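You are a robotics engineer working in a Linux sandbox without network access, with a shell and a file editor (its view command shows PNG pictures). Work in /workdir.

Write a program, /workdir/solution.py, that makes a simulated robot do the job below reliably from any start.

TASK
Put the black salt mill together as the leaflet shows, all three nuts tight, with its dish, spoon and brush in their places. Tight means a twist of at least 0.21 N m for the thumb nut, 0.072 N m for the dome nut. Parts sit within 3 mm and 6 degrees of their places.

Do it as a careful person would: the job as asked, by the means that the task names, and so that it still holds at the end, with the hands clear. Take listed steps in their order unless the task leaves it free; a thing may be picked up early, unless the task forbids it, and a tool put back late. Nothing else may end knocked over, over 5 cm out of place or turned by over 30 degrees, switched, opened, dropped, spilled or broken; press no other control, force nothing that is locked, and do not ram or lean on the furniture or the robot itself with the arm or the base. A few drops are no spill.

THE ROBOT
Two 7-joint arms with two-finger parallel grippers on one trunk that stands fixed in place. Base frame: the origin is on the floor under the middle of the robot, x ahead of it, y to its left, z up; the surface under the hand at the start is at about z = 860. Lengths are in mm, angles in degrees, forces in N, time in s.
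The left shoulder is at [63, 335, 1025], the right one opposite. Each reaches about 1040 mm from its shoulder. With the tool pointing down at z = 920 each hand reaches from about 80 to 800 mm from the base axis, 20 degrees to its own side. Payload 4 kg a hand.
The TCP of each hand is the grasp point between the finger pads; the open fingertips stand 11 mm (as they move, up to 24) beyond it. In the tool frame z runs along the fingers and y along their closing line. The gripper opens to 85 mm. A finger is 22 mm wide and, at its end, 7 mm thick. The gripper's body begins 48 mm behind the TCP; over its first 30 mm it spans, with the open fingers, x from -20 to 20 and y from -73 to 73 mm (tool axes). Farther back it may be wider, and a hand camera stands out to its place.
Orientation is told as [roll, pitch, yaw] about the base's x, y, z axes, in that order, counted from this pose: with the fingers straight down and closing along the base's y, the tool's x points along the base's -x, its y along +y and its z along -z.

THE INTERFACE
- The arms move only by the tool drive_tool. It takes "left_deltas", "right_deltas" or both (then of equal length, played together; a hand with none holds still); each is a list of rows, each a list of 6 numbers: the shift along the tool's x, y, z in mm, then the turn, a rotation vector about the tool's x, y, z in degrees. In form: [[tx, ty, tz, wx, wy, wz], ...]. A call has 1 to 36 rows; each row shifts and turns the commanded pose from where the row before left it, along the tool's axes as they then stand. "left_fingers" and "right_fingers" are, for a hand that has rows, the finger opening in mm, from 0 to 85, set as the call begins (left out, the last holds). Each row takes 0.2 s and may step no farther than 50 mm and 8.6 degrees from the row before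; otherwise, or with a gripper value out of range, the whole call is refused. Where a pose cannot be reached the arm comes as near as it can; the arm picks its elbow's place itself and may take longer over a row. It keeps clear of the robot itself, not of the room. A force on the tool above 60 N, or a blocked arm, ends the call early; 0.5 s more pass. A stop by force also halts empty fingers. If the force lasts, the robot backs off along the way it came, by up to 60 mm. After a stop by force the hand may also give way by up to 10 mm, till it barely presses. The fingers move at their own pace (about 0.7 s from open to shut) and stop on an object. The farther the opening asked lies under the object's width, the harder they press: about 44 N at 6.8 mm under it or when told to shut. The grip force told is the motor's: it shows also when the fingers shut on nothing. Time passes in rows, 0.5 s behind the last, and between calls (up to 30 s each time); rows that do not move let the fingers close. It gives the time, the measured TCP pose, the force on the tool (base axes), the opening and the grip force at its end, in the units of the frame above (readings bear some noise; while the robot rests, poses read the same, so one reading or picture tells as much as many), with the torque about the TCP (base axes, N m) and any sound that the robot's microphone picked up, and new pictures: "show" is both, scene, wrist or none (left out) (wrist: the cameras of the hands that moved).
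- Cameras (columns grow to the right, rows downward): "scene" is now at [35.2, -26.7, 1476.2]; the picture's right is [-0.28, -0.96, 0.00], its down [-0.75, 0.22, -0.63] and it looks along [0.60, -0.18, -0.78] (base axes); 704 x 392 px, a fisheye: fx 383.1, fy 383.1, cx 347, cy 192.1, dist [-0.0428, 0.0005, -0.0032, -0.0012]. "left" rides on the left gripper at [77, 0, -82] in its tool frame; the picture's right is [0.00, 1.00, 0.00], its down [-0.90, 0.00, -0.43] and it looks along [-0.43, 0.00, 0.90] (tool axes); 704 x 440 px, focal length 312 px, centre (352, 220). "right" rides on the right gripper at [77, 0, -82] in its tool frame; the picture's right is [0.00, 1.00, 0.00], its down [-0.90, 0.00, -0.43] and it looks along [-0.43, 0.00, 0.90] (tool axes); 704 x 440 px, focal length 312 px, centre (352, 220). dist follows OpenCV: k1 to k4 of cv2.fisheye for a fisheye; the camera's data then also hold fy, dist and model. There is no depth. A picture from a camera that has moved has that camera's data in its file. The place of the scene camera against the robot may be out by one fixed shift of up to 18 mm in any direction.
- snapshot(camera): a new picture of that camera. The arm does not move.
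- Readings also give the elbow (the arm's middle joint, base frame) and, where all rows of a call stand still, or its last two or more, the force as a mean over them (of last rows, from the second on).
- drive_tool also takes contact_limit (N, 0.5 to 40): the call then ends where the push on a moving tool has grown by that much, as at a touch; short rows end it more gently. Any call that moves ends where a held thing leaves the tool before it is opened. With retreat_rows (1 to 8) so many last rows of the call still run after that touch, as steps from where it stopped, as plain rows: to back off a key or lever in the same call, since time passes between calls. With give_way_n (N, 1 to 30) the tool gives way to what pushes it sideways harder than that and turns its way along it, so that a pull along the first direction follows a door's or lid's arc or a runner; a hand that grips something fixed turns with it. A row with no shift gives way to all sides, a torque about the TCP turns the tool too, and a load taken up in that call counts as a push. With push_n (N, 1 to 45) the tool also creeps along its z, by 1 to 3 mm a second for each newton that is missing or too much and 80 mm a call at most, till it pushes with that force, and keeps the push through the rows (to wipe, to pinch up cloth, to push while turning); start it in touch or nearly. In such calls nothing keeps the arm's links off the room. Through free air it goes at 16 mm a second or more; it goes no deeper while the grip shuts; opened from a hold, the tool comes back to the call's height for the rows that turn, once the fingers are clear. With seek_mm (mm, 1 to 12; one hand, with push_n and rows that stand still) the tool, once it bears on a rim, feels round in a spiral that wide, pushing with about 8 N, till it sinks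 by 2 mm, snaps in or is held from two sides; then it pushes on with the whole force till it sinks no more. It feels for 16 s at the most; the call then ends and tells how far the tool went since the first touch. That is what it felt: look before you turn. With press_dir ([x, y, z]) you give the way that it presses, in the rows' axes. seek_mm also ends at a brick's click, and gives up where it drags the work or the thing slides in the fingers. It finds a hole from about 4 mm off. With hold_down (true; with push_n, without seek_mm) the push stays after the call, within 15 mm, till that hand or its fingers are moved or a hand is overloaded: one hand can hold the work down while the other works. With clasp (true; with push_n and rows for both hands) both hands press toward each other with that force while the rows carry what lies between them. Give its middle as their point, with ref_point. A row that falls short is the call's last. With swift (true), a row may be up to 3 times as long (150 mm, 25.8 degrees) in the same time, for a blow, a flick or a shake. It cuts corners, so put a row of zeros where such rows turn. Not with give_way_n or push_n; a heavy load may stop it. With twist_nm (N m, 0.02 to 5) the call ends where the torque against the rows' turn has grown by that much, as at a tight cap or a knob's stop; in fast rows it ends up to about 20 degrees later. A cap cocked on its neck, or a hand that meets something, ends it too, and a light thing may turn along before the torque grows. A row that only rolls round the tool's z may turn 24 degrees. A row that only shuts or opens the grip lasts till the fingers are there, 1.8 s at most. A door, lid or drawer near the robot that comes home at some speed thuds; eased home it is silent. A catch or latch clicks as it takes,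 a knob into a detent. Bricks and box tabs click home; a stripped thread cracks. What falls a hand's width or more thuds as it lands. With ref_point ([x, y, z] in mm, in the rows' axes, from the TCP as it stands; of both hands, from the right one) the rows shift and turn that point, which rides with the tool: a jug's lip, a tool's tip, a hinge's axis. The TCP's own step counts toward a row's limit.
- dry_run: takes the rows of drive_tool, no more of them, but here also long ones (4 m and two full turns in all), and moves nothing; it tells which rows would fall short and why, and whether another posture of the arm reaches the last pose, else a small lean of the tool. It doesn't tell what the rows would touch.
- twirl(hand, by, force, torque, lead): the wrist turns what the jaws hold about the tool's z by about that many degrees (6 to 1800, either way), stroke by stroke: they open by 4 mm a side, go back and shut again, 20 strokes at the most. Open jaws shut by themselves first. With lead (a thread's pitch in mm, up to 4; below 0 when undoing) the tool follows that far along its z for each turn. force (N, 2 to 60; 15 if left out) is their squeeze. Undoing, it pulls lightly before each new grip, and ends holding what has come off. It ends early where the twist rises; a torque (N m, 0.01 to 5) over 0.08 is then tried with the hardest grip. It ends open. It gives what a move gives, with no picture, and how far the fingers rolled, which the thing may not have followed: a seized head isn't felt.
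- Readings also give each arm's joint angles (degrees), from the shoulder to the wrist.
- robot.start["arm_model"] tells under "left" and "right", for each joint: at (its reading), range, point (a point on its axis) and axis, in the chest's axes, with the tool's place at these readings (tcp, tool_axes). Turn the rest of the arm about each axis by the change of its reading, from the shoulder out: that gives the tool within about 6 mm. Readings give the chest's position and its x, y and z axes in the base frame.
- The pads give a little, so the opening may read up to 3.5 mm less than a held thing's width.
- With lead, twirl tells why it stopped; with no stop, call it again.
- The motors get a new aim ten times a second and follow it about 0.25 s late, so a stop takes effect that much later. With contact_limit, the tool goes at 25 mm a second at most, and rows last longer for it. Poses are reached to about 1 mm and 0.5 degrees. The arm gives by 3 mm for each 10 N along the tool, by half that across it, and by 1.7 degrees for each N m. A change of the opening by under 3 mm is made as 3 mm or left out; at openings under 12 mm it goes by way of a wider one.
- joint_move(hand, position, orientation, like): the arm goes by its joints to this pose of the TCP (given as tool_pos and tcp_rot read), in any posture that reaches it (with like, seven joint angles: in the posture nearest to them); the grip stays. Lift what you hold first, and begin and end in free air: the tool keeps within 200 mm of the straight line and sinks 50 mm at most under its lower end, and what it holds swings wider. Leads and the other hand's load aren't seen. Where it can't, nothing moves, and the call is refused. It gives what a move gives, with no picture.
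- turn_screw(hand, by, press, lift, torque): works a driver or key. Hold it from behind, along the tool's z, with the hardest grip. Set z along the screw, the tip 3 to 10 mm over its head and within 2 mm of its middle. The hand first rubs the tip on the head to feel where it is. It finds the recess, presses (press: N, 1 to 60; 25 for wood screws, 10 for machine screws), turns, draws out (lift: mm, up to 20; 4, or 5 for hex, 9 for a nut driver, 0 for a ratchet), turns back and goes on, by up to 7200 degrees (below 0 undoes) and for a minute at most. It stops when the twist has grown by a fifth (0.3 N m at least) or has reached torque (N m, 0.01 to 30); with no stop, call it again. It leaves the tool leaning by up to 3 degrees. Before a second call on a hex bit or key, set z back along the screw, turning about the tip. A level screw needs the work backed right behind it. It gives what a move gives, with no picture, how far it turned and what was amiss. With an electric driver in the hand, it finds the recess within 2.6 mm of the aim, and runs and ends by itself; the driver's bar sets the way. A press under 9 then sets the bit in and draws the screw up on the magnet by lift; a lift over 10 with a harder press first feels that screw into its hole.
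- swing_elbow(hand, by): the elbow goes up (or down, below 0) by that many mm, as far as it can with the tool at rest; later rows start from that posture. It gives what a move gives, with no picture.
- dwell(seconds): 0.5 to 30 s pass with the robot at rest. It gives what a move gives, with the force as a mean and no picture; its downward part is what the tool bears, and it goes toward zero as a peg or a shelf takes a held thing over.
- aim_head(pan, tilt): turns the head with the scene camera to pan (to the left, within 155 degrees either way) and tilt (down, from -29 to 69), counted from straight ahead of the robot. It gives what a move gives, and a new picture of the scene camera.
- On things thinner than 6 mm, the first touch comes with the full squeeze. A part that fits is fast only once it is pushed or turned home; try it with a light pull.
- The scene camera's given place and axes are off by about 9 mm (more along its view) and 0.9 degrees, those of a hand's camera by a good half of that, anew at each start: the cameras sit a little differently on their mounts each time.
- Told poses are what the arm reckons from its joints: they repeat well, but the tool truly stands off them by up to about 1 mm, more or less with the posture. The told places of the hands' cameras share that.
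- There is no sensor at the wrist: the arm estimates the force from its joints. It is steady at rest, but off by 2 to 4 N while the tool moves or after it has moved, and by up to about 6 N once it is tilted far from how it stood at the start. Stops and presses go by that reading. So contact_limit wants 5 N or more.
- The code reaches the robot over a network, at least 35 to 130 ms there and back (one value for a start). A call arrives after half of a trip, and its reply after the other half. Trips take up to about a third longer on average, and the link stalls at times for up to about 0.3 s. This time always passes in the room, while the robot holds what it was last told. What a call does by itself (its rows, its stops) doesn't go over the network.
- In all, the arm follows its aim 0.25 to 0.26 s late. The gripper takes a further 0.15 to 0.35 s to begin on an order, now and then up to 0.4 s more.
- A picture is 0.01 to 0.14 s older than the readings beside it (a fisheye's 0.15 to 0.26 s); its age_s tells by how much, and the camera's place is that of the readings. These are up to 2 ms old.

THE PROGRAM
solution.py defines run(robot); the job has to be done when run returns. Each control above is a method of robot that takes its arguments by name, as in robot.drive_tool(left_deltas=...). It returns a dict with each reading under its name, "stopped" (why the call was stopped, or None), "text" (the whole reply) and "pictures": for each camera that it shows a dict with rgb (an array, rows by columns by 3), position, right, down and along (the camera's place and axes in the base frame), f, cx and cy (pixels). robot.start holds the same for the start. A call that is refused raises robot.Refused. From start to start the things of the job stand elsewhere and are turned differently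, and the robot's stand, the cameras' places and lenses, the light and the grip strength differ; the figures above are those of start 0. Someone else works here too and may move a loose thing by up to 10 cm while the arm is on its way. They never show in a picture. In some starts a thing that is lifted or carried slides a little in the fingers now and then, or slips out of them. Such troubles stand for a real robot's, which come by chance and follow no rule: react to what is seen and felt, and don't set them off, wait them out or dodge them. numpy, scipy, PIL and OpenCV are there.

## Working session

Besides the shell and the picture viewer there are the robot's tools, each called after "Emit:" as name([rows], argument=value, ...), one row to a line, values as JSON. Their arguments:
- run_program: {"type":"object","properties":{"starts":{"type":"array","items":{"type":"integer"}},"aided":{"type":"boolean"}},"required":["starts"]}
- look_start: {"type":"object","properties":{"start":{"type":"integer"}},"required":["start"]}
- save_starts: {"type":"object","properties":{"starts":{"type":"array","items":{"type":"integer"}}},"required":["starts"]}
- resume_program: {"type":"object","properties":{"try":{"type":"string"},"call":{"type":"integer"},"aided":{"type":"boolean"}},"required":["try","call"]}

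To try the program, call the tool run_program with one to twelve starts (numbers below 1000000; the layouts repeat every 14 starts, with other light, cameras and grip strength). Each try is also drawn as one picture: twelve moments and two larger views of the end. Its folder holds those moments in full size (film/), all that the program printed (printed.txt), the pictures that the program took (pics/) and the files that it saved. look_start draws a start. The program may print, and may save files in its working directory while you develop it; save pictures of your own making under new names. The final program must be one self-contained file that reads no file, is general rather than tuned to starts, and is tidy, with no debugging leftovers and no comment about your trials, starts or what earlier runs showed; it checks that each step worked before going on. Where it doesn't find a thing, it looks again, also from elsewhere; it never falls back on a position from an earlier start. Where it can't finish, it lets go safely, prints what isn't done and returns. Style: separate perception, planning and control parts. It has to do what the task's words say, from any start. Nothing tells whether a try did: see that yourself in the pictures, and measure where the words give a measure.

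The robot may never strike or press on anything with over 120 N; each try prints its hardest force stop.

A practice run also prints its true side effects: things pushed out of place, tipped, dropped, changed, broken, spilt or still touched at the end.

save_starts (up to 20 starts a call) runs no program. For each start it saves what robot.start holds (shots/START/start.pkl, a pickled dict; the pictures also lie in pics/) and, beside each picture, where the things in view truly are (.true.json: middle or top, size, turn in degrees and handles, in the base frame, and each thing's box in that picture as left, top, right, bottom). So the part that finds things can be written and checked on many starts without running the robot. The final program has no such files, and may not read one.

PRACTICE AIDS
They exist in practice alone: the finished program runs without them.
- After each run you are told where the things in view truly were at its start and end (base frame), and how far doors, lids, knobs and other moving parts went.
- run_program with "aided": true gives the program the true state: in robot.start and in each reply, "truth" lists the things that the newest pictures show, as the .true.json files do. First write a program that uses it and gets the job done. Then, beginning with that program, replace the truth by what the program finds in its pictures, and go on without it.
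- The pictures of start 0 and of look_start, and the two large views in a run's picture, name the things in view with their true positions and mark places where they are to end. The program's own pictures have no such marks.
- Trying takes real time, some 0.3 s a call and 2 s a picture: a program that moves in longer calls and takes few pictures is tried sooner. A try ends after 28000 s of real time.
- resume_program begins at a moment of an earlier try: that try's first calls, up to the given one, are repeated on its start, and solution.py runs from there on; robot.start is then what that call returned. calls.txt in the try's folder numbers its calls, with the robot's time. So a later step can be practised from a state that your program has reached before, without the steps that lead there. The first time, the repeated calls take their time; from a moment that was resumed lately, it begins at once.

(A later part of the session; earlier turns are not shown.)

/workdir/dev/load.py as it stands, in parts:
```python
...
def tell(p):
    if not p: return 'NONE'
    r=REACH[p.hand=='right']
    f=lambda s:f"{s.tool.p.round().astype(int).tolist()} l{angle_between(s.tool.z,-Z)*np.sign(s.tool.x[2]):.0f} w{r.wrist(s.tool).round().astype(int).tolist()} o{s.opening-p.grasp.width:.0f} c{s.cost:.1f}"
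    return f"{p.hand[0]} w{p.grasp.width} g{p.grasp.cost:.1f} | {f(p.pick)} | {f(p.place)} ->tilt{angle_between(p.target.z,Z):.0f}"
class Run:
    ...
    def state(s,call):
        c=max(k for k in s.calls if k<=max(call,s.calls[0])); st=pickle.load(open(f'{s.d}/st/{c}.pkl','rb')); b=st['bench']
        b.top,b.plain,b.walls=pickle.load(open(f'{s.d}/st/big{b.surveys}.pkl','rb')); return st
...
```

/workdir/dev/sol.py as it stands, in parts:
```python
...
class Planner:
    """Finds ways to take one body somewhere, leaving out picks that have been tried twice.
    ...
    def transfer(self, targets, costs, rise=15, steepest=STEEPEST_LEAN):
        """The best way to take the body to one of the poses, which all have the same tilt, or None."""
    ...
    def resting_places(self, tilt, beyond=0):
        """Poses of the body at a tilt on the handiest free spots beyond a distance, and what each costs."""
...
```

```bash
cd /workdir && cat src/39_bench.py src/40_reach.py src/46_nuts.py
```

```text
# =============================================================================
# Perception: all that is known of the table
# =============================================================================

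# The share of its outline that has to show for the mill, and for one of its parts, to count as seen.
MILL_SHOWS, PART_SHOWS = 0.27, 0.35


class Bench:
    """The table with its boards, the loose parts, and the mill as far as it is built.

    Lost parts are kept as they were last known. The holes are where the spoon and the brush stood.
    With a lenience below one, a fainter likeness than usual has to do.
    """

    NOMINAL_HEIGHT = 860.0

    def __init__(self):
        self.table = self.NOMINAL_HEIGHT
        self.top = self.plain = np.ones(Chart.SIZE, bool)
        self.walls = np.zeros((0, 3))
        self.boards, self.loose, self.lost = [], [], []
        self.base, self.mounted, self.holes = None, {}, {}
        self.surveys, self.lenience = 0, 1.0

    @property
    def mill(self):
        return [self.base, *self.mounted.values()] if self.base else []

    @property
    def ground(self):
        return Ground(self.table, self.boards + self.mill[:1])

    @property
    def missing(self):
        """The kinds of the parts that are neither mounted nor found."""
        needed = Counter(step.kind for step in LEAFLET if step not in self.mounted)
        return list((needed - Counter(body.kind for body in self.loose)).elements())

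    @property
    def rims(self):
        return np.vstack([np.zeros((0, 3)), *(board.pose(board.shape.edges[:, :3]) for board in self.boards)])

    @property
    def rotor(self):
        return [body for kind in ("crank", "grip") for body in self.mill if body.kind == kind]

    def ground_for(self, body):
        """The ground with the flat parts on which a fallen body may lie."""
        flat = [other for other in self.beside(body) if other.kind in ("bridge", "cover") and other.upright]
        return Ground(self.table, self.ground.slabs + sorted(flat, key=lambda other: other.middle[2]))

    def part(self, kind):
        return next(body for body in self.mill if body.kind == kind)

    def beside(self, *bodies):
        return [other for other in self.boards + self.mill + self.loose if other not in bodies]

    def seat(self, step):
        return self.part(step.guide).pose @ Pose(step.seat)

    def survey(self, views):
        """Maps everything anew from views all over the table."""
        self.surveys += 1
        matches = match_features(views)
        calibrate(views, matches)
        points = triangulate(views, matches)
        for leeway in (40, 8, 3):
            self.table = np.median(points[np.abs(points[:, 2] - self.table) < leeway, 2])
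        self.walls = find_walls(points, self.table)
        self.boards = find_slabs(views, "board", self.table, (0, 0, 1), 2)
        self._find_base(views)
        scan = Scan(views, self.ground)
        behind = np.maximum.accumulate(Chart.distance_to(self.walls) < 3)
        self.top = scan.table_top() & ~behind & (Chart.points(0)[..., 0] < 880)
        region = (Chart.depth(self.top) > 7) & (scan.ground.surface <= len(self.boards))
        before, self.loose = self.loose, []
        self.loose += scan.find(self.missing, region, self.mill, 1.0)
        for body in before:
            if body.kind in self.missing and not overlaps(body, self.loose):
                self.loose.append(body)
        self.loose += scan.find(self.missing, region, self.mill + self.loose, 0.75, seeds=70, tries=140)
        explained = Chart.distance_to(np.vstack([self.rims, clouds(self.mill + self.loose)])) < 25
        self.plain = explained | (scan.chart(lambda view: view.busy, 0) < 40)

    def search(self, lost, views):
        """Looks for a lost part in close views of where it was last known."""
        scan, region = Scan(views, self.ground_for(lost)), self.top & (Chart.distance_to([lost.middle]) < 170)
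        wanted = [kind for kind in self.missing if kind == lost.kind]
        self.loose += scan.find(wanted, region, self.mill + self.loose, 0.9 * self.lenience, seeds=36, tries=70)

    def _find_base(self, views):
        riders = moved(self.mill[1:], self.base.pose.inverse()) if self.base else []
        for base in find_slabs(views, "base", self.table, (-1, 0, 0), 1, riders):
            self.base = self.base or base
            if base.score > fit(self.mill, nearest_views(views, self.base.middle, 8), SLIDING)[1]:
                self.move_mill(base.pose @ self.base.pose.inverse())

    def move_mill(self, motion):
        for body in self.mill:
            body.pose = motion @ body.pose

    def track_mill(self, views, others=()):
        """Follows small shifts of the mill. Returns whether the views show it there; the others may hide it."""
        sure = [body for body in self.mill if body not in others]
        motion, share = fit(sure, views, SLIDING, [*others, *self.loose])
        DEV(None, "  mill", share, motion(self.base.pose.p) - self.base.pose.p)
        shown = share > self.lenience * MILL_SHOWS
        if shown:
            self.move_mill(motion)
        return shown

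    def track_crank(self, views):
        """Finds how far the shaft has turned, with the crank and the grip on its pin."""
        crank, shaft, others, fits = self.part("crank"), self.part("shaft"), self.beside(*self.rotor), []
        for grip in self.rotor[1:]:
            grip.pose = self.seat(step_of("grip"))
        for start in spun(Pose(self.seat(step_of("crank")).p), 10):
            spin = start @ crank.pose.inverse()
            motion, share = fit(moved(self.rotor, spin), views, stiffness((3, 3, 1.5), (3, 3, 5)), others)
            fits.append((share, motion @ spin))
        motion = max(fits, key=lambda pair: pair[0])[1]
        for body in self.rotor:
            body.pose = motion @ body.pose
        shaft.pose = Pose(shaft.pose.p, turn(heading(crank.pose.x) * Z))

    def over_seat(self, step, views):
        """The part as the views show it, in its seat or stuck above it; None if they do not show it there."""
        body, seat = self.mounted[step], self.seat(step)
        seat = seat @ Pose(R=turn((heading(body.pose.x) - heading(seat.x)) * Z))
        rest = [other for other in self.mill if other is not body]
        error = fit(rest, views, stiffness(2, 0.003), [body, *self.loose])[0].p
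        fits = [refit(Body(step.kind, seat.shifted(error + height * Z)), views, stiffness(2, 4), self.beside(body))
                for height in np.arange(0, step.entry + 2, 3)]
        best = max(fits, key=lambda found: found.score * (1.15 if found is fits[0] and not step.thread else 1))
        DEV(None, "  over", best.score, best.middle - error - seat(best.shape.middle), angle_between(best.pose.z, seat.z), error)
        best.pose = best.pose.shifted(-error)
        return best if best.score > self.lenience * PART_SHOWS else None

    def take_as_seated(self, step, body, views):
        """Makes a body the mill's part, if it sits in its seat. A nut may still stand up on its thread."""
        seat = self.seat(step)
        miss = seat.local(body.middle) - body.shape.middle
        height = np.clip(miss[2], 0, step.run)
        if norm(miss[:2]) > 3.5 or not -4 < miss[2] - height < 2.8 or angle_between(body.pose.z, seat.z) > 8:
            return False
        if step.kind not in ("crank", "grip"):
            upright = Body(step.kind, Pose(seat.p + height * Z, turn(heading(body.pose.x) * Z)))
            body = refit(upright, views, SLIDING, self.beside(self.mounted[step]))
        self.mounted[step] = body
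        return True

    def height(self, step):
        """How high a mounted part stands over its seat."""
        return self.mounted[step].pose.p[2] - self.seat(step).p[2]

    def recognise(self, body, views, sought):
        """A loose part as close views show it, or None. If it was just sought all around, a fainter likeness does."""
        scan, others = Scan(views, self.ground_for(body)), self.beside(body)
        rivals = next(group for group in LOOKALIKES if body.kind in group)
        fits = {kind: scan.candidates(kind, [body.middle], others, 8) for kind in rivals
                if kind == body.kind or kind in self.missing}
        fits[body.kind].append(settle(body, views, scan.ground, others))
        best = max(itertools.chain(*fits.values()), key=by_score)
        DEV(None, "  recognise", bodies=[best])
        self.lose(body)
        if best.score < min(self.lenience, 0.8 if sought else 1) * LEAST_SCORE[best.kind]:
            return None
        self.loose.append(best)
        if best.kind != body.kind:
            return None
        self.lost.remove(body)
        return best

    def lose(self, body):
        self.loose.remove(body)
        self.lost.append(body)


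@dataclass
class Load:
    """A part between the fingers, and its pose in the tool's frame."""

    kind: str
    width: float
    hold: Pose

    @classmethod
    def taken(cls, body, view, others):
        """The load from a view of the part, gripped but still at its place."""
        prior = stiffness((2, 2, 0.1), 0.2) if body.upright else stiffness((2, 2, 0.7), 2)
        return cls(body.kind, view.opening, view.tool.inverse() @ refit(body, [view], prior, others).pose)

    @property
    def grasp(self):
        return Grasp(self.kind, self.hold.inverse(), self.width)

    def update(self, view, others):
        """Follows a slide down between the pads. Returns whether there was one."""
        def fitted(drop, leeway):
            body = Body(self.kind, (view.tool @ self.hold).shifted(-drop * Z))
            return refit(body, [view], stiffness((0.1, 0.1, leeway), 0.1), others)

        unmoved = fitted(0, 0.1)
        best = max((fitted(drop, 3) for drop in (2, 6, 10, 14)), key=by_score)
        slid = best.score > unmoved.score + 0.12
        DEV(None, "  slide", unmoved.score, best.score, (best.middle - unmoved.middle)[2], slid)
        if slid:
            self.hold = view.tool.inverse() @ best.pose
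        return slid

    def tool_for(self, target, planned):
        """The tool's pose that puts the part at a target, turned as nearly as planned as the part's symmetry allows."""
        tools = target @ symmetries(self.kind) @ self.hold.inverse()
        tool = tools[norm(turn_vector(tools.R @ planned.R.T)).argmin()]
        if is_round(self.kind) or self.kind == "spoon":
            tool = tool.turned(turn(dot(turn_vector(planned.R @ tool.R.T), target.z) * target.z), target.p)
        return tool


# =============================================================================
# Planning: reach, room and routes
# =============================================================================

class Reach:
    """What one arm can reach, reckoned with its elbow up. Its methods take stacks of poses too."""

    def __init__(self, state, hand):
        model = state["arm_model"][hand]
        joints = np.array([*model["point"], model["tcp"]]) + state["chest position"]
        self.hand = hand
        self.shoulder = np.r_[joints[0, :2], joints[1, 2]]
        self.upper, self.fore, self.tool_length = norm(np.diff(joints[1::2], axis=0))

    def span(self, tool):
        return tool.p - self.tool_length * tool.z - self.shoulder

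    def slack(self, tool):
        """How much farther the arm could stretch."""
        return self.upper + self.fore - norm(self.span(tool))

    def wrist(self, tool):
        """How far the wrist is bent down and aside, and how far it is twisted."""
        length, along = norm(self.span(tool))[..., None], unit(self.span(tool))
        up = unit(Z - along * along[..., 2:])
        ahead = np.clip((self.fore ** 2 + length ** 2 - self.upper ** 2) / (2 * self.fore * length), -1, 1)
        drop = np.sqrt(1 - ahead ** 2)
        forearm, top = ahead * along - drop * up, ahead * up + drop * along
        halfway = unit(forearm + tool.z)
        carried = top - 2 * dot(top, halfway)[..., None] * halfway
        return np.degrees([np.arctan2(-dot(tool.z, top), dot(tool.z, forearm)),
                           np.arcsin(np.clip(dot(tool.z, np.cross(top, forearm)), -1, 1)),
                           np.arctan2(dot(carried, tool.y), dot(carried, tool.x))])

    def twist(self, tool):
        return self.wrist(tool)[2]

    def allows(self, tool, twist_limit=180):
        bend, _, twist = self.wrist(tool)
        span = self.span(tool)
        return ((self.slack(tool) > 7) & (norm(span[..., :2]) > 240) & (span[..., 0] > 130)
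                & (bend < 113) & (np.abs(twist) <= twist_limit))

    def strain(self, tool):
        """How awkward a pose is; infinite if it is out of reach."""
        bend, aside, twist = self.wrist(tool)
        excess = np.maximum([(np.abs(twist) - 70) / 30, (50 - self.slack(tool)) / 10, (25 - bend) / 8,
                             (np.abs(aside) - 25) / 15, angle_between(tool.z, -Z) / 15], 0)
        return np.where(self.allows(tool, 150), excess.sum(0), np.inf)

    def yaw_for(self, point, twist):
        return heading(point - self.shoulder) + 180 + twist

    def eased(self, tool, about, slack=20):
        """The pose, with the fingers leaning outward about a point as far as the reach asks."""
        axis = level(heading(tool.p - self.shoulder) - 90)
        leaned = (tool.turned(turn(lean * axis), about) for lean in range(64))
        return next((pose for pose in leaned if self.slack(pose) > slack), tool)

    def sweep(self, start, goal, via=None, twist=None):
        """Closely spaced poses from start to goal, turning the way that the wrist can go."""
        leans = [swing(-Z, pose.z) for pose in (start, goal)]
        first, last = (heading(-lean.T @ pose.x) for lean, pose in zip(leans, (start, goal)))
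        expected = self.twist(goal) - (self.twist(start) if twist is None else twist)
        spin = expected + wrap(last - first - expected)
        leans = turn_vector(leans)
        via = (start.p + goal.p) / 2 if via is None else via
        length = 2 * max(norm(via - start.p), norm(goal.p - via))
        t = np.linspace(0, 1, int(max(length / 12, abs(spin) / 3.5, norm(leans[1] - leans[0]) / 3)) + 2)[:, None]
        turns = (Rotation.from_rotvec(leans[0] + t * (leans[1] - leans[0]), degrees=True)
                 * Rotation.from_rotvec((first + t * spin) * Z, degrees=True))
        return Pose((1 - t) ** 2 * start.p + 2 * t * (1 - t) * via + t ** 2 * goal.p, turns.as_matrix() @ FINGERS_DOWN)


def way_out(tool):
    """The most upward way along which the open fingers leave what is between them."""
    return unit(Z - tool.y * tool.y[2])


class Room:
    """What the hands have to keep clear of: everything on the bench but the bodies left out."""

    def __init__(self, bench, *left_out, headroom=16.0):
        self.bench, self.ground, self.headroom = bench, bench.ground, headroom
        self.strays = set(bench.missing) - {body.kind for body in left_out if body} | {"pillar"}
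        bodies = [body for body in bench.beside(*left_out) if body not in bench.boards]
        self.points = np.vstack([bench.walls, bench.rims, clouds(bodies)])

    @cached_property
    def relief(self):
        heights = self.ground.height.copy()
        np.maximum.at(heights, Chart.cells(self.points), self.points[:, 2])
        return heights

    @cached_property
    def skyline(self):
        """The height to travel over. It allows for a part that stands where none is known."""
        stray = max(SHAPES[kind].high[2] - SHAPES[kind].sunk for kind in self.strays)
        floor = self.ground.table + SHAPES["board"].high[2] + stray
        return np.maximum(ndimage.maximum_filter(self.relief, 9), floor) + self.headroom

    def near(self, point, reach=400):
        return self.points[norm(self.points - point) < reach]

    def seems_free(self, tools, opening):
        """A quick test whether the hand stays above everything, for each pose of a stack."""
        corners = tools(gripper(opening).corners().reshape(-1, 3))
        free = (corners[..., 2] > self.ground.height[Chart.cells(corners)] + 0.9).all(-1)
        points = tools[free](gripper(opening).cloud[::3])
        free[free] = (points[..., 2] > self.relief[Chart.cells(points)]).all(-1)
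        return free

    def lift_needed(self, tools, outline):
        """How far each pose has to rise for these points of the tool to pass over everything."""
        points = tools(outline)
        return np.maximum((self.skyline[Chart.cells(points)] - points[..., 2]).max(-1), 0)

    def above(self, reach, tool, outline):
        """The pose lifted over everything, and leaning about its lowest point as far as the reach then asks."""
        for _ in range(3):
            points = tool(outline)
            tool = reach.eased(tool, points[points[:, 2].argmin()], 11)
            tool = tool.shifted(self.lift_needed(tool, outline) * Z)
        return tool

    def route(self, reach, start, goal, outline, twist=None, low=False):
        """A stack of poses from above the start to above the goal, or None. A low one avoids passing over things."""
        start, goal = self.above(reach, start, outline), self.above(reach, goal, outline)
        middle, best, least = (start.p + goal.p) / 2, None, np.inf
        vias = [np.r_[(end.p + 200 * level(angle))[:2], middle[2]]
                for end in (goal, start) for angle in range(0, 360, 45)]
        for via in [middle, *vias]:
            path = reach.sweep(start, goal, via, twist)
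            cost = norm(np.diff(path.p, axis=0)).sum() + 500 * low * (~self.bench.top[Chart.cells(path.p)]).any()
            path.p[:, 2] = arched(path.p[:, 2] + self.lift_needed(path, outline))
            cost += 3 * path.p[:, 2].max()
            if cost < least and reach.allows(path)[1:].all():
                best, least = path, cost
            if best and not low:
                break
        return best

    def viewpoint(self, reach, target, twist, distance):
        """A pose from which the hand's camera looks closely and aslant at the target."""
        axes = facing(reach.yaw_for(target, twist)) @ turn(-12 * Y)
        tool = Pose(target - distance * axes[:, 2], axes)
        for _ in range(4):
            tool = reach.eased(tool, target)
            tool = tool.shifted(self.lift_needed(tool, gripper(85).cloud) * Z)
        return tool

    @cached_property
    def spare(self):
        """How far each cell lies inside a level, empty stretch that is well away from the table's edge."""
        surface = self.ground.surface
        even = ndimage.maximum_filter(surface, 3) == ndimage.minimum_filter(surface, 3)
        empty = (surface <= len(self.bench.boards)) & (self.relief < self.ground.height + 2) & self.bench.plain
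        safe = (Chart.depth(self.bench.top) > 50) & (np.abs(Chart.points(0)[..., 1]) < 600)
        return Chart.depth(even & empty & safe)


def arched(heights):
    """Heights that rise and fall once, not too steeply, and nowhere lie below the given ones."""
    apart = np.abs(np.subtract.outer(*[np.arange(len(heights))] * 2))
    heights = (heights - 14 * np.maximum(apart - 1, 0)).max(1)
    return np.minimum(np.maximum.accumulate(heights), np.maximum.accumulate(heights[::-1])[::-1])


def survey_poses(side, table, offset):
    """Poses from which one hand's camera sees its half of the table from all sides."""
    rows = ((450, (430, 260, 90), 90, 0), (660, (70, 260, 450), 180, 40),
            (620, (500, 330, 160), 270, 8), (480, (100, 290, 470), 180, 8))
    return [Pose((x - abs(offset), side * (y + offset), table + 225), facing(side * yaw, lean))
            for x, ys, yaw, lean in rows for y in ys]


def parking_pose(side, table):
    return Pose((400, side * 560, table + 270), facing(side * 170))


# =============================================================================
# Planning: turning the nuts
# =============================================================================

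def over_nut(kind, foot, yaw):
    """The upright pose in which the fingers turn a nut that has its foot at a point."""
    pinch = PINCHES[kind][0]
    return Pose(foot + (max(pinch.start[2], 2.5) + fingertip(pinch.width)) * Z, facing(yaw))


def hand_for_nut(reaches, kind, foot):
    return max(reaches, key=lambda reach: reach.slack(over_nut(kind, foot, 0)))


def base_shift(bench, reaches):
    """A free, short way to draw the base so that every nut can be turned from above; None if there is no need."""
    nuts = [(step.kind, bench.base.pose(step.seat)) for step in LEAFLET if step.kind == "thumb nut"]
    nuts.append(("dome nut", bench.base.pose((0, 0, 159))))

    def slack(shift):
        return min(max(reach.slack(over_nut(kind, foot + shift, 0)) for reach in reaches) for kind, foot in nuts)

    if slack(0) > 25:
        return None
    plate, half = bench.ground.boxes[-1]
    around = plate.local(Room(bench, *bench.mill).near(plate.p))
    gap_now = box_gap(around, half).min()
    best, least = None, np.inf
    for angle in range(110, 251, 10):
        for length in range(4, 130, 2):
            shift = length * level(angle)
            if box_gap(around - shift @ plate.R, half).min() < min(gap_now - 1, 10):
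                break
            cost = max(25 - slack(shift), 0) + 100 * (slack(shift) < 10)
            cost += 30 * (length > 46) + 0.05 * abs(length - 46) + 0.1 * (length + shift[0])
            best, least = (shift, cost) if cost < least else (best, least)
    return best


def around_ring(base, reach, shift):
    """The pose in which to hold the base's ring: clear of the studs, and closing about along the shift."""
    place = base.pose((0, 0, PLATE_TOP + 1.2 + fingertip(RING_WIDTH)))
    tools = [Pose(place, facing(yaw)) for yaw in range(0, 360, 10)]
    return min((tool for tool in tools if abs(dot(tool.y, base.pose.x)) < cos(40)),
               key=lambda tool: reach.strain(tool) - 8 * abs(dot(tool.y, unit(shift))))


def crank_stops(bench, reach, turning):
    """Poses, best first, in which shut fingers bar the crank's way from their side, clear of the turning hand."""
    crank, hand = bench.part("crank"), gripper(0)
    swept = np.vstack([(turning @ Pose(R=turn(angle * Z)))(gripper(36).corners().reshape(-1, 3))
                       for angle in range(0, 360, 4)])
    room = Room(bench)
    points, stops = np.vstack([room.near(turning.p, 450), swept]), []
    azimuths = SIDE[reach.hand] * np.arange(50, 140, 10)
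    for azimuth, lean, roll in itertools.product(azimuths, (90, 80, 70), (0, -45, 45, -90, 90)):
        axes = turn((azimuth + 180) * Z) @ turn(-lean * Y) @ facing(180 + roll)
        tip = crank.pose((0, 0, 9)) + 42 * level(azimuth)
        tool = Pose(tip - fingertip(0) * axes[:, 2], axes)
        tool = tool.shifted((crank.pose.p[2] - 1 - tool(hand.corners()[[0, 5]])[..., 2].min()) * Z)
        cost = max(reach.strain(tool), reach.strain(tool.shifted(-50 * tool.z + 40 * Z)))
        if np.isfinite(cost):
            gap = hand.clearance(tool.local(points), -Z)[0]
            if gap > 3:
                stops.append((cost + 20 / gap + abs(roll) / 45, tool))
    return [tool for _, tool in sorted(stops, key=lambda stop: stop[0])]
```

```bash
cd /workdir && cat dev/load.py dev/t37.py dev/t36.py dev/trace.py dev/build.sh dev/ed.py dev/lg.sh; ls runs | tail -12
```

```text
import sys,glob,json,pickle,os,time
sys.path.insert(0,'/workdir/dev')
from sol import *
np.set_printoptions(precision=2,suppress=True,linewidth=170)
NOM=Pose((76.9,0,-81.4),turn(-25.47*Y)@turn(90*Z))
def pic_view(f,lenses,opening=85):
    p=json.load(open(f[:-4]+'.json')); p['rgb']=cv2.imread(f)[...,::-1]
    h='left' if 'left' in os.path.basename(f) else 'right'
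    v=View(p,h,told_pose(p)@NOM.inverse(),opening,lenses[h]); v.name=os.path.basename(f)[:-4]; return v
def run_views(run,n=22):
    """all wrist pictures of a run, calibrated on the first n"""
    lenses={h:Lens(NOM) for h in SIDE}
    fs=[f for f in sorted(glob.glob(f'/workdir/runs/{run}/pics/*.png'),key=lambda f:int(os.path.basename(f).split('_')[0])) if '000_' not in f and 'scene' not in f]
    V=[pic_view(f,lenses) for f in fs]
    c=f'/workdir/dev/cache/{run}.pkl'; os.makedirs('/workdir/dev/cache',exist_ok=True)
    if not os.path.exists(c):
        m=match_features(V[:n]); e=calibrate(V[:n],m)
        pickle.dump(({h:(l.offset.p,l.offset.R,l.zoom) for h,l in lenses.items()},[(v.pose.p,v.pose.R) for v in V[:n]],m,e),open(c,'wb'))
    L,P,m,e=pickle.load(open(c,'rb'))
    for h in L: lenses[h].offset=Pose(*L[h][:2]); lenses[h].zoom=L[h][2]
    for v in V: v.correct(); v.__dict__.pop('beside_hand',None)
    for v,p in zip(V,P): v.pose=Pose(*p)
    return V,m,lenses,e
SURVEYS={s:f'006_start{s}' for s in (0,1,2,3,5,6,7,8,9,10,11,12)}; SURVEYS[13]='005_start13'; SURVEYS[4]='008_start4'
def survey_views(s): return run_views(SURVEYS[s],26 if s==13 else 22)
def save(im,name='m'): cv2.imwrite(f'/workdir/dev/{name}.png',np.ascontiguousarray(im[...,::-1]) if im.ndim==3 else im)
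def tile(ims,cols):
    H=max(i.shape[0] for i in ims);W=max(i.shape[1] for i in ims); out=np.zeros((-(-len(ims)//cols)*H,cols*W,3),np.uint8)
    for k,im in enumerate(ims): out[k//cols*H:k//cols*H+im.shape[0],k%cols*W:k%cols*W+im.shape[1]]=im
    return out
NAMES={'mill base':'base','small glass dish':'dish','wooden pillar':'pillar','wooden bridge':'bridge','burr ring':'burr ring','burr shaft':'shaft','glass hopper':'hopper','hopper cover':'cover','spacer ring':'spacer','iron crank':'crank','wooden grip':'grip','salt spoon':'spoon','burr brush':'brush','thumb nut':'thumb nut','dome nut':'dome nut'}
def truth(s,every=False):
    d={}
    def add(t):
        if not any(k[0]==t['name'] and norm(np.array(k[1])-t['centre'])<6 for k in d): d[(t['name'],tuple(t['centre']))]=t
    if s in SURVEYS and s!=4:
        for r in pickle.load(open(f'/workdir/runs/{SURVEYS[s]}/data.pkl','rb')):
            for t in r['st']['truth']: add(t)
    for q in os.listdir('/workdir/shots'):
        if int(q)%14==s%14:
            for f in glob.glob(f'/workdir/shots/{q}/pics/*.true.json'):
                for t in json.load(open(f))['things']: add(t)
    return [t for t in d.values() if every or t["name"] in NAMES]
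def true_body(t):
    k=NAMES[t['name']]; R=turn(t['yaw']*Z)@turn(t['tilt']*X)
    p=np.array(t['centre'])-R@SHAPES[k].middle
    if t['tilt']==0: p[2]=t['foot_top_z'][0]
    return Body(k,Pose(p,R))
def overlay(v,bodies,size=200,others=(),pad=1.3,draw=True,centre=None,rad=None,label=None):
    c=v.project(bodies[0].middle if centre is None else centre); r=pad*(rad or bodies[0].shape.radius)*v.focal/v.pose.local(bodies[0].middle if centre is None else centre)[2]; s=size/2/r
    im=cv2.warpAffine(v.rgb,np.array([[s,0,size/2-s*c[0]],[0,s,size/2-s*c[1]]]),(size,size),flags=cv2.INTER_CUBIC)
    if draw:
        t=Trace(bodies,v,others,bodies[0].middle,1)
        for q in (t.pixels-c)*s+size/2: cv2.circle(im,(int(q[0]*8),int(q[1]*8)),5,(0,255,255),-1,cv2.LINE_AA,3)
    im=np.ascontiguousarray(im[::-1,::-1])
    if label: cv2.putText(im,label,(2,11),0,.38,(0,0,0),3); cv2.putText(im,label,(2,11),0,.38,(255,255,255),1)
    return im
def best_views(V,b,n=8):
    vs=[v for v in V if v.shows(b.middle[None])[0]]
    return sorted(vs,key=lambda v:norm(v.pose.p-b.middle))[:n]
def ground(s):
    z,B=pickle.load(open('/workdir/dev/cache/slabs.pkl','rb'))[s]; return Ground(z,[Body(k,Pose(p,R)) for k,p,R in B])
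START=pickle.load(open('/workdir/shots/0/start.pkl','rb')); REACH=[Reach(START,h) for h in SIDE]
def bench(s): return pickle.load(open(f'/workdir/dev/cache/bench{s}.pkl','rb'))
def tell(p):
    if not p: return 'NONE'
    r=REACH[p.hand=='right']
    f=lambda s:f"{s.tool.p.round().astype(int).tolist()} l{angle_between(s.tool.z,-Z)*np.sign(s.tool.x[2]):.0f} w{r.wrist(s.tool).round().astype(int).tolist()} o{s.opening-p.grasp.width:.0f} c{s.cost:.1f}"
    return f"{p.hand[0]} w{p.grasp.width} g{p.grasp.cost:.1f} | {f(p.pick)} | {f(p.place)} ->tilt{angle_between(p.target.z,Z):.0f}"
class Run:
    def __init__(s,name):
        s.d=f'/workdir/runs/{name}'; s.meta={m[0]:m for m in pickle.load(open(s.d+'/st/views.pkl','rb'))}
        s.calls=sorted(int(f[:-4]) for f in os.listdir(s.d+'/st') if f[0].isdigit()); s.log=open(s.d+'/log.txt').read().split('\n')
        s.files=[f for f in sorted(glob.glob(s.d+'/pics/*.png'),key=lambda f:int(os.path.basename(f).split('_')[0])) if '000_' not in os.path.basename(f)[:4]]
    def state(s,call):
        c=max(k for k in s.calls if k<=max(call,s.calls[0])); st=pickle.load(open(f'{s.d}/st/{c}.pkl','rb')); b=st['bench']
        b.top,b.plain,b.walls=pickle.load(open(f'{s.d}/st/big{b.surveys}.pkl','rb')); return st
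    def view(s,p):
        _,call,hand,reading,opening,told,joints,T=s.meta[p]; f=s.files[p-1]
        pic=json.load(open(f[:-4]+'.json')); pic['rgb']=cv2.imread(f)[...,::-1]; assert norm(told.p-pic['position'])<1,(f,told.p,pic['position'])
        v=View(pic,hand,reading,opening,s.state(call)['arms'][hand][0]); v.truth=T; v.joints=joints; v.call=call; return v
    def lines(s,tag): return [(int(l.split()[1][1:]),int(l.split()[2][1:]),l) for l in s.log if len(l.split())>3 and l.split()[3]==tag]
def topmap(B,centre,rad=200,px=500,extra=()):
    """x up, y left"""
    im=np.full((px,px,3),255,np.uint8); s=px/2/rad
    def put(P,c):
        q=np.rint(px/2-s*(P[:,:2]-np.array(centre)[:2])).astype(int); q=q[((q>=0)&(q<px)).all(1)]; im[q[:,0],q[:,1]]=c
    put(B.walls[B.walls[:,2]<B.table+10],(255,0,0)); put(B.walls[(B.walls[:,2]>B.table+100)&(B.walls[:,2]<B.table+105)],(255,150,150))
    for b in B.boards: put(b.pose(b.shape.edges[:,:3]),(0,150,0))
    for b in B.mill+B.loose:
        put(b.cloud,(0,0,0)); q=np.rint(px/2-s*(b.middle[:2]-np.array(centre)[:2])).astype(int); cv2.putText(im,b.kind,(int(q[1])+8,int(q[0])-8),0,.35,(0,0,255),1)
    for P in extra: put(P,(255,0,255))
    return im
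def surveyed(name,k=0):
    """Run, bench after its k-th survey, and the calibrated views"""
    r=Run(name); c,p,_=r.lines('SURVEY')[k]; B=r.state(c)['bench']; V=[r.view(q) for q in range(p-23,p+1)]
    for v in V: v.lens=next(w.lens for w in V if w.hand==v.hand)
    f=f'/workdir/dev/cache/sv_{name}_{k}.pkl'
    if not os.path.exists(f): calibrate(V,match_features(V)); pickle.dump([(v.pose,v.tool,v.focal) for v in V],open(f,'wb'))
    for v,x in zip(V,pickle.load(open(f,'rb'))): v.pose,v.tool,v.focal=x; v.__dict__.pop('beside_hand',None)
    return r,B,V
from load import *
r=Run('020_start36'); s=r.state(433); B=s['bench']; b=min(B.loose,key=lambda b:norm(b.middle-(504,541,868)))
p=Planner(B,b,REACH,lambda *a:True).aside(); print(tell(p))
R=REACH[0]; g=p.pick.tool.shifted(25*way_out(p.pick.tool)); o=np.vstack([gripper(85).cloud,gripper(p.pick.opening).cloud])
print(R.wrist(Room(B).above(R,g,o)),bool(Room(B).route(R,parking_pose(1,860),g,o)),bool(Room(B).route(R,s['arms']['left'][2],g,o)))
t=time.time(); q=Planner(B,b,REACH,lambda *a:True,[p.pick.tool]*2).aside(); print(tell(q),time.time()-t)
b=next(b for b in B.loose if b.kind=='cover'); p=Planner(B,b,REACH,lambda *a:True).to_seat(step_of('cover')); print(tell(p))
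t=time.time(); q=Planner(B,b,REACH,lambda *a:True,[p.pick.tool]*2).to_seat(step_of('cover')); print(tell(q),time.time()-t)
from load import *
st=step_of('dome nut'); seen=set()
for d in sorted(glob.glob('/workdir/runs/0[12]*/st/views.pkl'),reverse=True):
    name=d.split('/')[3]; k=int(name.split('start')[1])%14
    if name<'016' or k in seen: continue
    r=Run(name); L=[c for c,p,l in r.lines('DONE') if 'DONE grip' in l]
    if not L: continue
    seen.add(k); B=r.state(L[0])['bench']; foot=B.seat(st).p; T=hand_for_nut(REACH,'dome nut',foot); R=REACH[T is REACH[0]]
    S=crank_stops(B,R,over_nut('dome nut',foot,0))
    f=lambda t:f"az{heading(-t.z)%360:.0f} l{angle_between(t.z,-Z):.0f} w{R.wrist(t).round().astype(int).tolist()} s{R.strain(t):.1f}"
    print(k,R.hand,len(S),f(S[0]),'|',f(S[min(10,len(S)-1)]),'| az range',sorted({round(heading(-t.z)%360) for t in S})[::100],max(round(heading(-t.z)%360) for t in S))


# ---- dev tracing
import sys,pickle,time,os,traceback
NAMES={'mill base':'base','small glass dish':'dish','wooden pillar':'pillar','wooden bridge':'bridge','burr ring':'burr ring','burr shaft':'shaft','glass hopper':'hopper','hopper cover':'cover','spacer ring':'spacer','iron crank':'crank','wooden grip':'grip','salt spoon':'spoon','burr brush':'brush','thumb nut':'thumb nut','dome nut':'dome nut'}
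class _T: log=None; job=None; calls=0; pics=0; views=[]; truth=[]; t0=time.time(); states={}
def _f(x):
    if isinstance(x,(float,np.floating)): return f'{x:.2f}'.rstrip('0').rstrip('.') if abs(x)<1 else f'{x:.1f}'
    if isinstance(x,(np.ndarray,list,tuple)): return '['+' '.join(_f(y) for y in x)+']'
    return str(x)
def _body(b):
    s=f'{b.kind}{_f(b.middle)} t{b.tilt:.0f}'+(f' y{heading(b.pose.x):.1f}' if b.shape.period else '')+f' s{b.score:.2f}'
    T=[t for t in _T.truth if NAMES.get(t['name'])==b.kind]
    if T:
        t=min(T,key=lambda t:norm(b.middle-t['centre'])); s+=f" (true d{_f(np.round(np.array(t['centre'])-b.middle))} t{t['tilt']}"+(f" y{t['yaw']})" if b.shape.period else ')')
    return s
def DEV(job,tag,*a,bodies=(),arm=None,plan=None,load=None,planned=None):
    if not _T.log: return
    job=_T.job; st=job.arms['left'].link.state if job else {'clock':0}
    out=[f"{st['clock']:.0f} c{_T.calls} p{_T.pics}",tag,*map(_f,a),*(['\n      '*(tag=='SURVEY')+_body(b) for b in bodies])]
    if arm: out.append(f"| off{_f(arm.pose.p-arm.aim.p)} F{_f(arm.told('wrist_force'))} w{arm.opening} {(st.get('stopped') or '')[:28]}")
    if plan:
        r=job.arms[plan.hand].reach
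        f=lambda s:f"{_f(s.tool.p.round().astype(int))} l{angle_between(s.tool.z,-Z)*np.sign(s.tool.x[2]):.0f} w{_f(r.wrist(s.tool).round().astype(int))} o{s.opening-plan.grasp.width:.0f} c{s.cost:.1f}"
        out.append(f"{plan.hand} w{plan.grasp.width} g{plan.grasp.cost:.1f} | {f(plan.pick)} | {f(plan.place)} ->tilt{angle_between(plan.target.z,Z):.0f}")
    if planned:
        m=SHAPES[load.kind].middle
        out.append(f"hold-plan{_f(load.hold(m)-planned(m))} {_f(turn_vector(swing(planned.z,load.hold.z)))}")
    if tag=='  load' and not a[0]: return
    print(*out,file=_T.log,flush=True)
    if job and tag[0]!=' ' or tag in('  taken','  hover'):
        os.makedirs('st',exist_ok=True)
        b=job.bench; big=(b.top,b.plain,b.walls)
        if tag=='SURVEY' or not os.path.exists(f'st/big{b.surveys}.pkl'): pickle.dump(big,open(f'st/big{b.surveys}.pkl','wb'))
        b.top=b.plain=b.walls=None
        pickle.dump(dict(bench=b,arms={h:(x.lens,x.load,x._aim) for h,x in job.arms.items()},job={k:v for k,v in vars(job).items() if k not in('arms','reaches','bench')},plan=plan,bodies=bodies),open(f'st/{_T.calls}.pkl','wb'))
        b.top,b.plain,b.walls=big
        pickle.dump(_T.views,open('st/views.pkl','wb'))
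_call,_look,_init,_run=Link.call,Arm.look,Job.__init__,run
def _call2(self,name,**kw):
    _T.calls+=1; r=_call(self,name,**kw)
    if name=='snapshot': _T.pics+=1; _T.truth=r.get('truth',[])
    odd=[l for l in r.get('text','').split('\n') if any(w in l for w in('sound','heard','thud','crack','click'))]
    if odd: DEV(None,'  SOUND',odd)
    if name=='dry_run' and 'every row' not in r['text']: DEV(None,'  dry',r['text'].replace('\n',' ')[:200])
    return r
def _look2(self):
    v=_look(self); _T.views.append((_T.pics,_T.calls,self.hand,v.reading,v.opening,v.told,self.told('joint angles'),[t for t in _T.truth if t['name'] in NAMES])); return v
def _init2(self,robot):
    _init(self,robot); _T.job=self
    if robot.start['clock']>1:
        d,c=open('/workdir/dev/resume.txt').read().split(); s=pickle.load(open(f'/workdir/runs/{d}/st/{c}.pkl','rb'))
        b=self.bench=s['bench']; b.top,b.plain,b.walls=pickle.load(open(f'/workdir/runs/{d}/st/big{b.surveys}.pkl','rb')); vars(self).update(s['job'])
        for h,x in self.arms.items(): x.lens,x.load,x._aim=s['arms'][h]; x.opening_asked=max(x.opening-10,0)
_survey=Bench.survey
def _survey2(self,views):
    import fcntl,ctypes,gc
    with open('/tmp/survey.lock','a') as f:
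        fcntl.flock(f,fcntl.LOCK_EX); _survey(self,views)
        for v in views:
            for k in('cues','gradients'): v.__dict__.pop(k,None)
        gc.collect(); ctypes.CDLL('libc.so.6').malloc_trim(0)
def run(robot):
    Bench.survey=_survey2
    Link.call,Arm.look,Job.__init__=_call2,_look2,_init2
    import types; m=sys.modules['sol']=types.ModuleType('sol'); vars(m).update({k:v for k,v in globals().items() if isinstance(v,type)})
    for v in list(vars(m).values()):
        if isinstance(v,type) and v.__module__==__name__: v.__module__='sol'
    _T.log=open('log.txt','w')
    try: _run(robot)
    except Exception: traceback.print_exc(file=_T.log); _T.log.flush(); raise
    finally: DEV(None,'END real',time.time()-_T.t0,time.process_time(),__import__('resource').getrusage(0).ru_maxrss//1024)
_jrun=Job.run
def _jrun2(self):
    if self.bench.base:
        skip={*self.done}; insist=self.insist
        def insist2(action,*a):
            if action==self.survey or action in(self.clear_around_base,self.draw_base_near) and self.bench.mounted: return
            if action==self.complete and a[0] in skip: return skip.discard(a[0])
            return insist(action,*a)
        Job.insist=lambda s,*a:insist2(*a)
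    _jrun(self)
Job.run=_jrun2
#!/bin/bash
# build.sh -> dev build with tracing; build.sh final -> clean file
cd /workdir; cat src/*.py dev/trace.py > dev/sol.py
if [ "$1" = final ]; then cat src/*.py | grep -v '^ *DEV(' > solution.py; else cat dev/sol.py "$@" > solution.py; fi
import glob
def path(k): return glob.glob(f'/workdir/src/{k}*')[0]
def sub(k,a,b,n=1):
    f=path(k); s=open(f).read(); assert s.count(a)==n,(f,s.count(a),a); open(f,'w').write(s.replace(a,b))
def cut(k,a,z,b):
    """replace from marker a up to (not including) marker z"""
    f=path(k); s=open(f).read(); assert s.count(a)==1,(f,s.count(a),a); i=s.index(a); j=s.index(z,i+len(a)) if z else len(s); open(f,'w').write(s[:i]+b+s[j:])
#!/bin/bash
# lg.sh run from_clock to_clock [exclude regex]
grep -v "^      " /workdir/runs/$1/log.txt | awk -v a=$2 -v b=$3 '$1+0>=a && $1+0<=b && $2 ~ /^c[0-9]/' | grep -v -E "${4:-XXXX}" | sed -E 's/base\[[^(]*//; s/stopped in row/stop/; s/\.0\b//g' | cut -c1-${W:-200}
020_start41
020_start43
021_start44
021_start45
021_start46
021_start47
021_start50
021_start51
021_start53
021_start55
021_start57
021_start69
```

```bash
cd /workdir && export OMP_NUM_THREADS=1 OPENBLAS_NUM_THREADS=1; cp -r src dev/src_ctx7; grep -E "PLAN thumb|dry|MISHAP" runs/021_start47/log.txt | cut -c1-220 | head -50
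```

```text
157 c120 p29 PLAN thumb nut left w29.6 g4.2 | [516 98 889] l-19 w[74 15 -61] o16 c1.7 | [500 65 887] l25 w[31 21 49] o16 c1.7 ->tilt0
532 c381 p88 PLAN thumb nut right w29.6 g2.6 | [505 66 885] l-0 w[68 0 48] o16 c0.0 | [606 -2 964] l-0 w[86 0 70] o16 c0.4 ->tilt0
849 c453 p101 PLAN thumb nut left w29.6 g4.5 | [683 90 887] l5 w[70 -1 -12] o9 c0.3 | [646 186 905] l5 w[62 0 0] o16 c0.3 ->tilt180
896 c486 p108 PLAN thumb nut left w29.6 g4.5 | [648 186 904] l-0 w[72 0 -5] o16 c0.0 | [552 234 905] l0 w[59 0 0] o16 c0.0 ->tilt180
941 c519 p115 PLAN thumb nut left w29.6 g4.5 | [553 233 904] l-0 w[59 0 -24] o16 c0.0 | [648 186 905] l0 w[72 0 0] o16 c0.0 ->tilt180
987 c552 p122 PLAN thumb nut left w29.6 g4.5 | [649 186 904] l-0 w[72 0 -50] o16 c0.0 | [552 210 905] l0 w[60 0 0] o16 c0.0 ->tilt180
1033 c585 p129 PLAN thumb nut left w29.6 g4.5 | [553 210 904] l-0 w[60 0 -13] o16 c0.0 | [504 66 886] l0 w[58 0 -30] o16 c0.0 ->tilt180
1080 c617 p136 MISHAP the thumb nut cannot be brought to the mill
1093 c630 p139 PLAN thumb nut left w29.6 g4.5 | [505 66 885] l-0 w[58 0 69] o16 c0.0 | [552 186 905] l0 w[60 0 0] o16 c0.0 ->tilt180
1142 c663 p146 PLAN thumb nut left w29.6 g4.5 | [553 185 904] l0 w[60 0 68] o16 c0.0 | [504 66 886] l0 w[58 0 -30] o16 c0.0 ->tilt180
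1158 c674 p149 MISHAP the thumb nut slipped out of the fingers
1189 c703 p156 PLAN thumb nut left w29.6 g4.5 | [553 185 904] l-0 w[60 0 -66] o16 c0.0 | [504 66 886] l0 w[58 0 -30] o16 c0.0 ->tilt180
1246 c739 p163 PLAN thumb nut right w29.6 g9.9 | [490 64 883] l55 w[-17 -41 -44] o16 c10.0 | [518 152 908] l-35 w[104 32 -104] o16 c10.6 ->tilt90
1294 c772 p170 PLAN thumb nut right w29.6 g3.5 | [491 178 901] l70 w[106 -63 -54] o16 c8.1 | [502 73 888] l-20 w[88 -16 67] o16 c2.0 ->tilt0
1342 c805 p177 PLAN thumb nut right w29.6 g2.6 | [505 67 886] l-0 w[68 0 -52] o16 c0.0 | [485 -61 964] l-0 w[69 0 68] o16 c0.0 ->tilt0
2065 c1178 p260 MISHAP the grip slipped out of the fingers
2678 c1450 p316 MISHAP the spoon slipped out of the fingers
```

```bash
cd /workdir/dev && export OMP_NUM_THREADS=1 OPENBLAS_NUM_THREADS=1; ./build.sh; cat > t38.py <<'E'
from load import *
r=Run('021_start47')
for c in (453,486,519,630,739):
    s=r.state(c); B=s['bench']; b=next(b for b in B.loose if b.kind=='thumb nut')
    P=Planner(B,b,REACH,lambda *a:True); seen=[]
    f=P.is_feasible
    P.is_feasible=lambda p:(seen.append((f(p),p)) or seen[-1][0])
    t=time.time(); T,C=P.resting_places(90,0); p=P.transfer(T,C)
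    print(c,b.middle,round(b.tilt,1),len(T),P.effort,len(seen),tell(p),round(time.time()-t,1))
    for ok,q in seen[:3]: print('    ',ok,tell(q))
E
python3 t38.py; cat ../src/25_gripper.py; grep -n -A8 '"thumb nut"' ../src/22_parts.py | head -40
```

```text
453 [684.13  88.87 867.44] 180.0 70 19 0 NONE 1.4
486 [647.81 186.4  884.49] 180.0 70 0 0 NONE 1.2
519 [552.98 233.36 884.46] 180.0 70 0 0 NONE 1.2
630 [504.65  66.21 866.16] 180.0 70 2 0 NONE 1.2
739 [503.87  65.94 866.32] 180.0 70 141 3 r w29.6 g9.9 | [490, 64, 883] l55 w[-17, -41, -44] o16 c10.0 | [518, 152, 908] l-35 w[104, 32, -104] o16 c10.6 ->tilt90 1.4
     False l w29.6 g9.9 | [505, 80, 883] l55 w[41, -55, -78] o16 c5.9 | [521, 165, 908] l-35 w[105, -12, 34] o16 c4.8 ->tilt90
     False l w29.6 g9.6 | [492, 61, 885] l50 w[24, 50, 70] o16 c5.1 | [562, 219, 906] l-40 w[110, 20, -53] o16 c6.2 ->tilt90
     True r w29.6 g9.9 | [490, 64, 883] l55 w[-17, -41, -44] o16 c10.0 | [518, 152, 908] l-35 w[104, 32, -104] o16 c10.6 ->tilt90
def fingertip(opening):
    """How far the fingertips stand beyond the TCP: the fingers swing on 57 mm links."""
    return np.sqrt(57.15 ** 2 - (opening / 2 - 5.5) ** 2) - 32.55


class Gripper:
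    """The hand at one opening, as boxes in the tool's frame."""

    HALF_PAD = 11.0

    def __init__(self, opening):
        gap, tip = opening / 2, fingertip(opening)
        finger = [((-11, gap, tip - 20), (11, gap + 7.5, tip)),
                  ((-11, gap, tip - 38), (11, gap + 10, tip - 20)),
                  ((-19.5, gap + 1, tip - 53), (19.5, gap + 30, tip - 38)),
                  ((-19.5, 0.6 * gap + 1, tip - 68), (19.5, gap + 32, tip - 53)),
                  ((-20, 0.3 * gap + 3, -78), (20, 62 + 0.26 * gap, tip - 62))]
        mirrored = [((x0, -y1, z0), (x1, -y0, z1)) for (x0, y0, z0), (x1, y1, z1) in finger]
        palm = [((-20, -40, -78), (20, 40, -48))]
        rest = [((-38, -42, -145), (38, 42, -72)),
                ((-47, -47, -350), (47, 47, -140)),
                ((30, -18, -125), (108, 18, -68)),
                ((30, -48, -180), (80, 48, -135))]
        low, high = np.array(finger + mirrored + palm + rest, float).transpose(1, 0, 2)
        self.middles, self.halves = (low + high) / 2, (high - low) / 2
        self.in_view = slice(0, len(finger + mirrored + palm))
        self.berths = np.interp(high[:, 2], (-70, tip - 20), (3, 0))

    def corners(self, margin=0.0):
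        return self.middles[:, None] + (self.halves[:, None] + margin) * grid(*[(-1, 1)] * 3)

    def finger_corners(self, margin):
        return self.corners(margin)[self.in_view]

    @cached_property
    def cloud(self):
        return np.vstack([Block(BLACK, middle - half + 2, middle + half - 2).skin(min(0.6 * max(half), 22))[:, :3]
                          for middle, half in zip(self.middles, self.halves)])

    def touches(self, points, margin):
        """Whether one of the points (in the tool's frame) is within a margin of the hand."""
        return (np.abs(points[:, None] - self.middles) < self.halves + self.berths[:, None] + margin).all(-1).any()

    def clearance(self, points, way):
        """How near the hand comes to the points as it leaves along a way between the pads (all in the tool's frame).

        The second figure takes what lies right under the hand less seriously.
        """
        side = self.middles[:, 1] >= 0
        axes = np.c_[np.cross(Y, way), Y, -np.copysign(X, way), -np.copysign(Z, way)]
        middles = np.float32(self.middles[side] @ axes)
        halves = np.float32(self.halves[side] @ np.abs(axes) + self.berths[side, None])
        points = np.float32(points[np.abs(points[:, 1]) < 85] @ axes)
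        points[:, 1] = np.abs(points[:, 1])
        gaps = np.ascontiguousarray(points.T)[:, None] - middles.T[..., None]
        gaps[:2] = np.abs(gaps[:2])
        gaps -= halves.T[..., None]
        gaps = gaps[:, gaps.max(0) < 5].T
        return gaps.max(1).min(initial=5), (gaps - 3 * way @ axes).max(1).min(initial=5)

    def hides(self, points, eye, margin=0.7):
        """Which points the fingers hide from the eye (all in the tool's frame)."""
        enter, leave = box_span(eye - self.middles[self.in_view], (points - eye)[:, None],
                                self.halves[self.in_view] + margin)
        return ((enter < leave) & (enter < 1) & (leave > 0)).any(1)


@lru_cache(maxsize=None)
def _gripper(half_millimetres):
    return Gripper(half_millimetres / 2)


def gripper(opening):
    return _gripper(round(2 * opening))


18:    "thumb nut": Shape(Lathe(BRASS, [(4, 0), (8.5, 0), (8.5, 4.3), (14.7, 4.3), (14.7, 14), (4, 14)]), step=1.6),
19-    "burr ring": Shape(Lathe(STEEL, [(10.5, 0), (15.7, 0), (15.7, 12), (21, 12), (21, 20), (10.5, 20)])),
20-    "shaft": Shape(
21-        Lathe(STEEL, [(0, 0), (10, 0), (10, 15.5), (13.9, 15.5), (13.9, 18.4), (4.8, 31.5), (4.8, 74), (0, 74)]),
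22-        Block(STEEL, (-3.1, -3.1, 74), (3.1, 3.1, 83.5)), tube(STEEL, 2.4, 0, 83.5, 94.3),
23-        step=1.6, period=90, sunk=12),
24-    "hopper": Shape(
25-        tube(GLASS, 24.9, 21.5, 0, 46), tube(BRASS, 25.3, 24.9, 0, 6.5), tube(BRASS, 25.3, 24.9, 39.5, 46),
26-        step=2.5, reversible=True),
--
121:    *[Step("thumb nut", "base", (side * STUD_X, 0, 78), 18, Thread(1.25, 7.5, 25, 0.27)) for side in (-1, 1)],
122-    Step("burr ring", "bridge", (0, 0, 0), 12),
123-    Step("shaft", "burr ring", (0, 0, 5), 15),
124-    Step("hopper", "burr ring", (0, 0, 12), 20),
125-    Step("cover", "shaft", (0, 0, 46), 49),
126-    Step("spacer", "shaft", (0, 0, 63), 32),
127-    Step("crank", "shaft", (0, 0, 73.5), 22),
128-    Step("grip", "crank", (CRANK_ARM, 0, 9.5), 19),
129-    Step("dome nut", "shaft", (0, 0, 84), 11, Thread(0.8, 4, 15, 0.11)),
```

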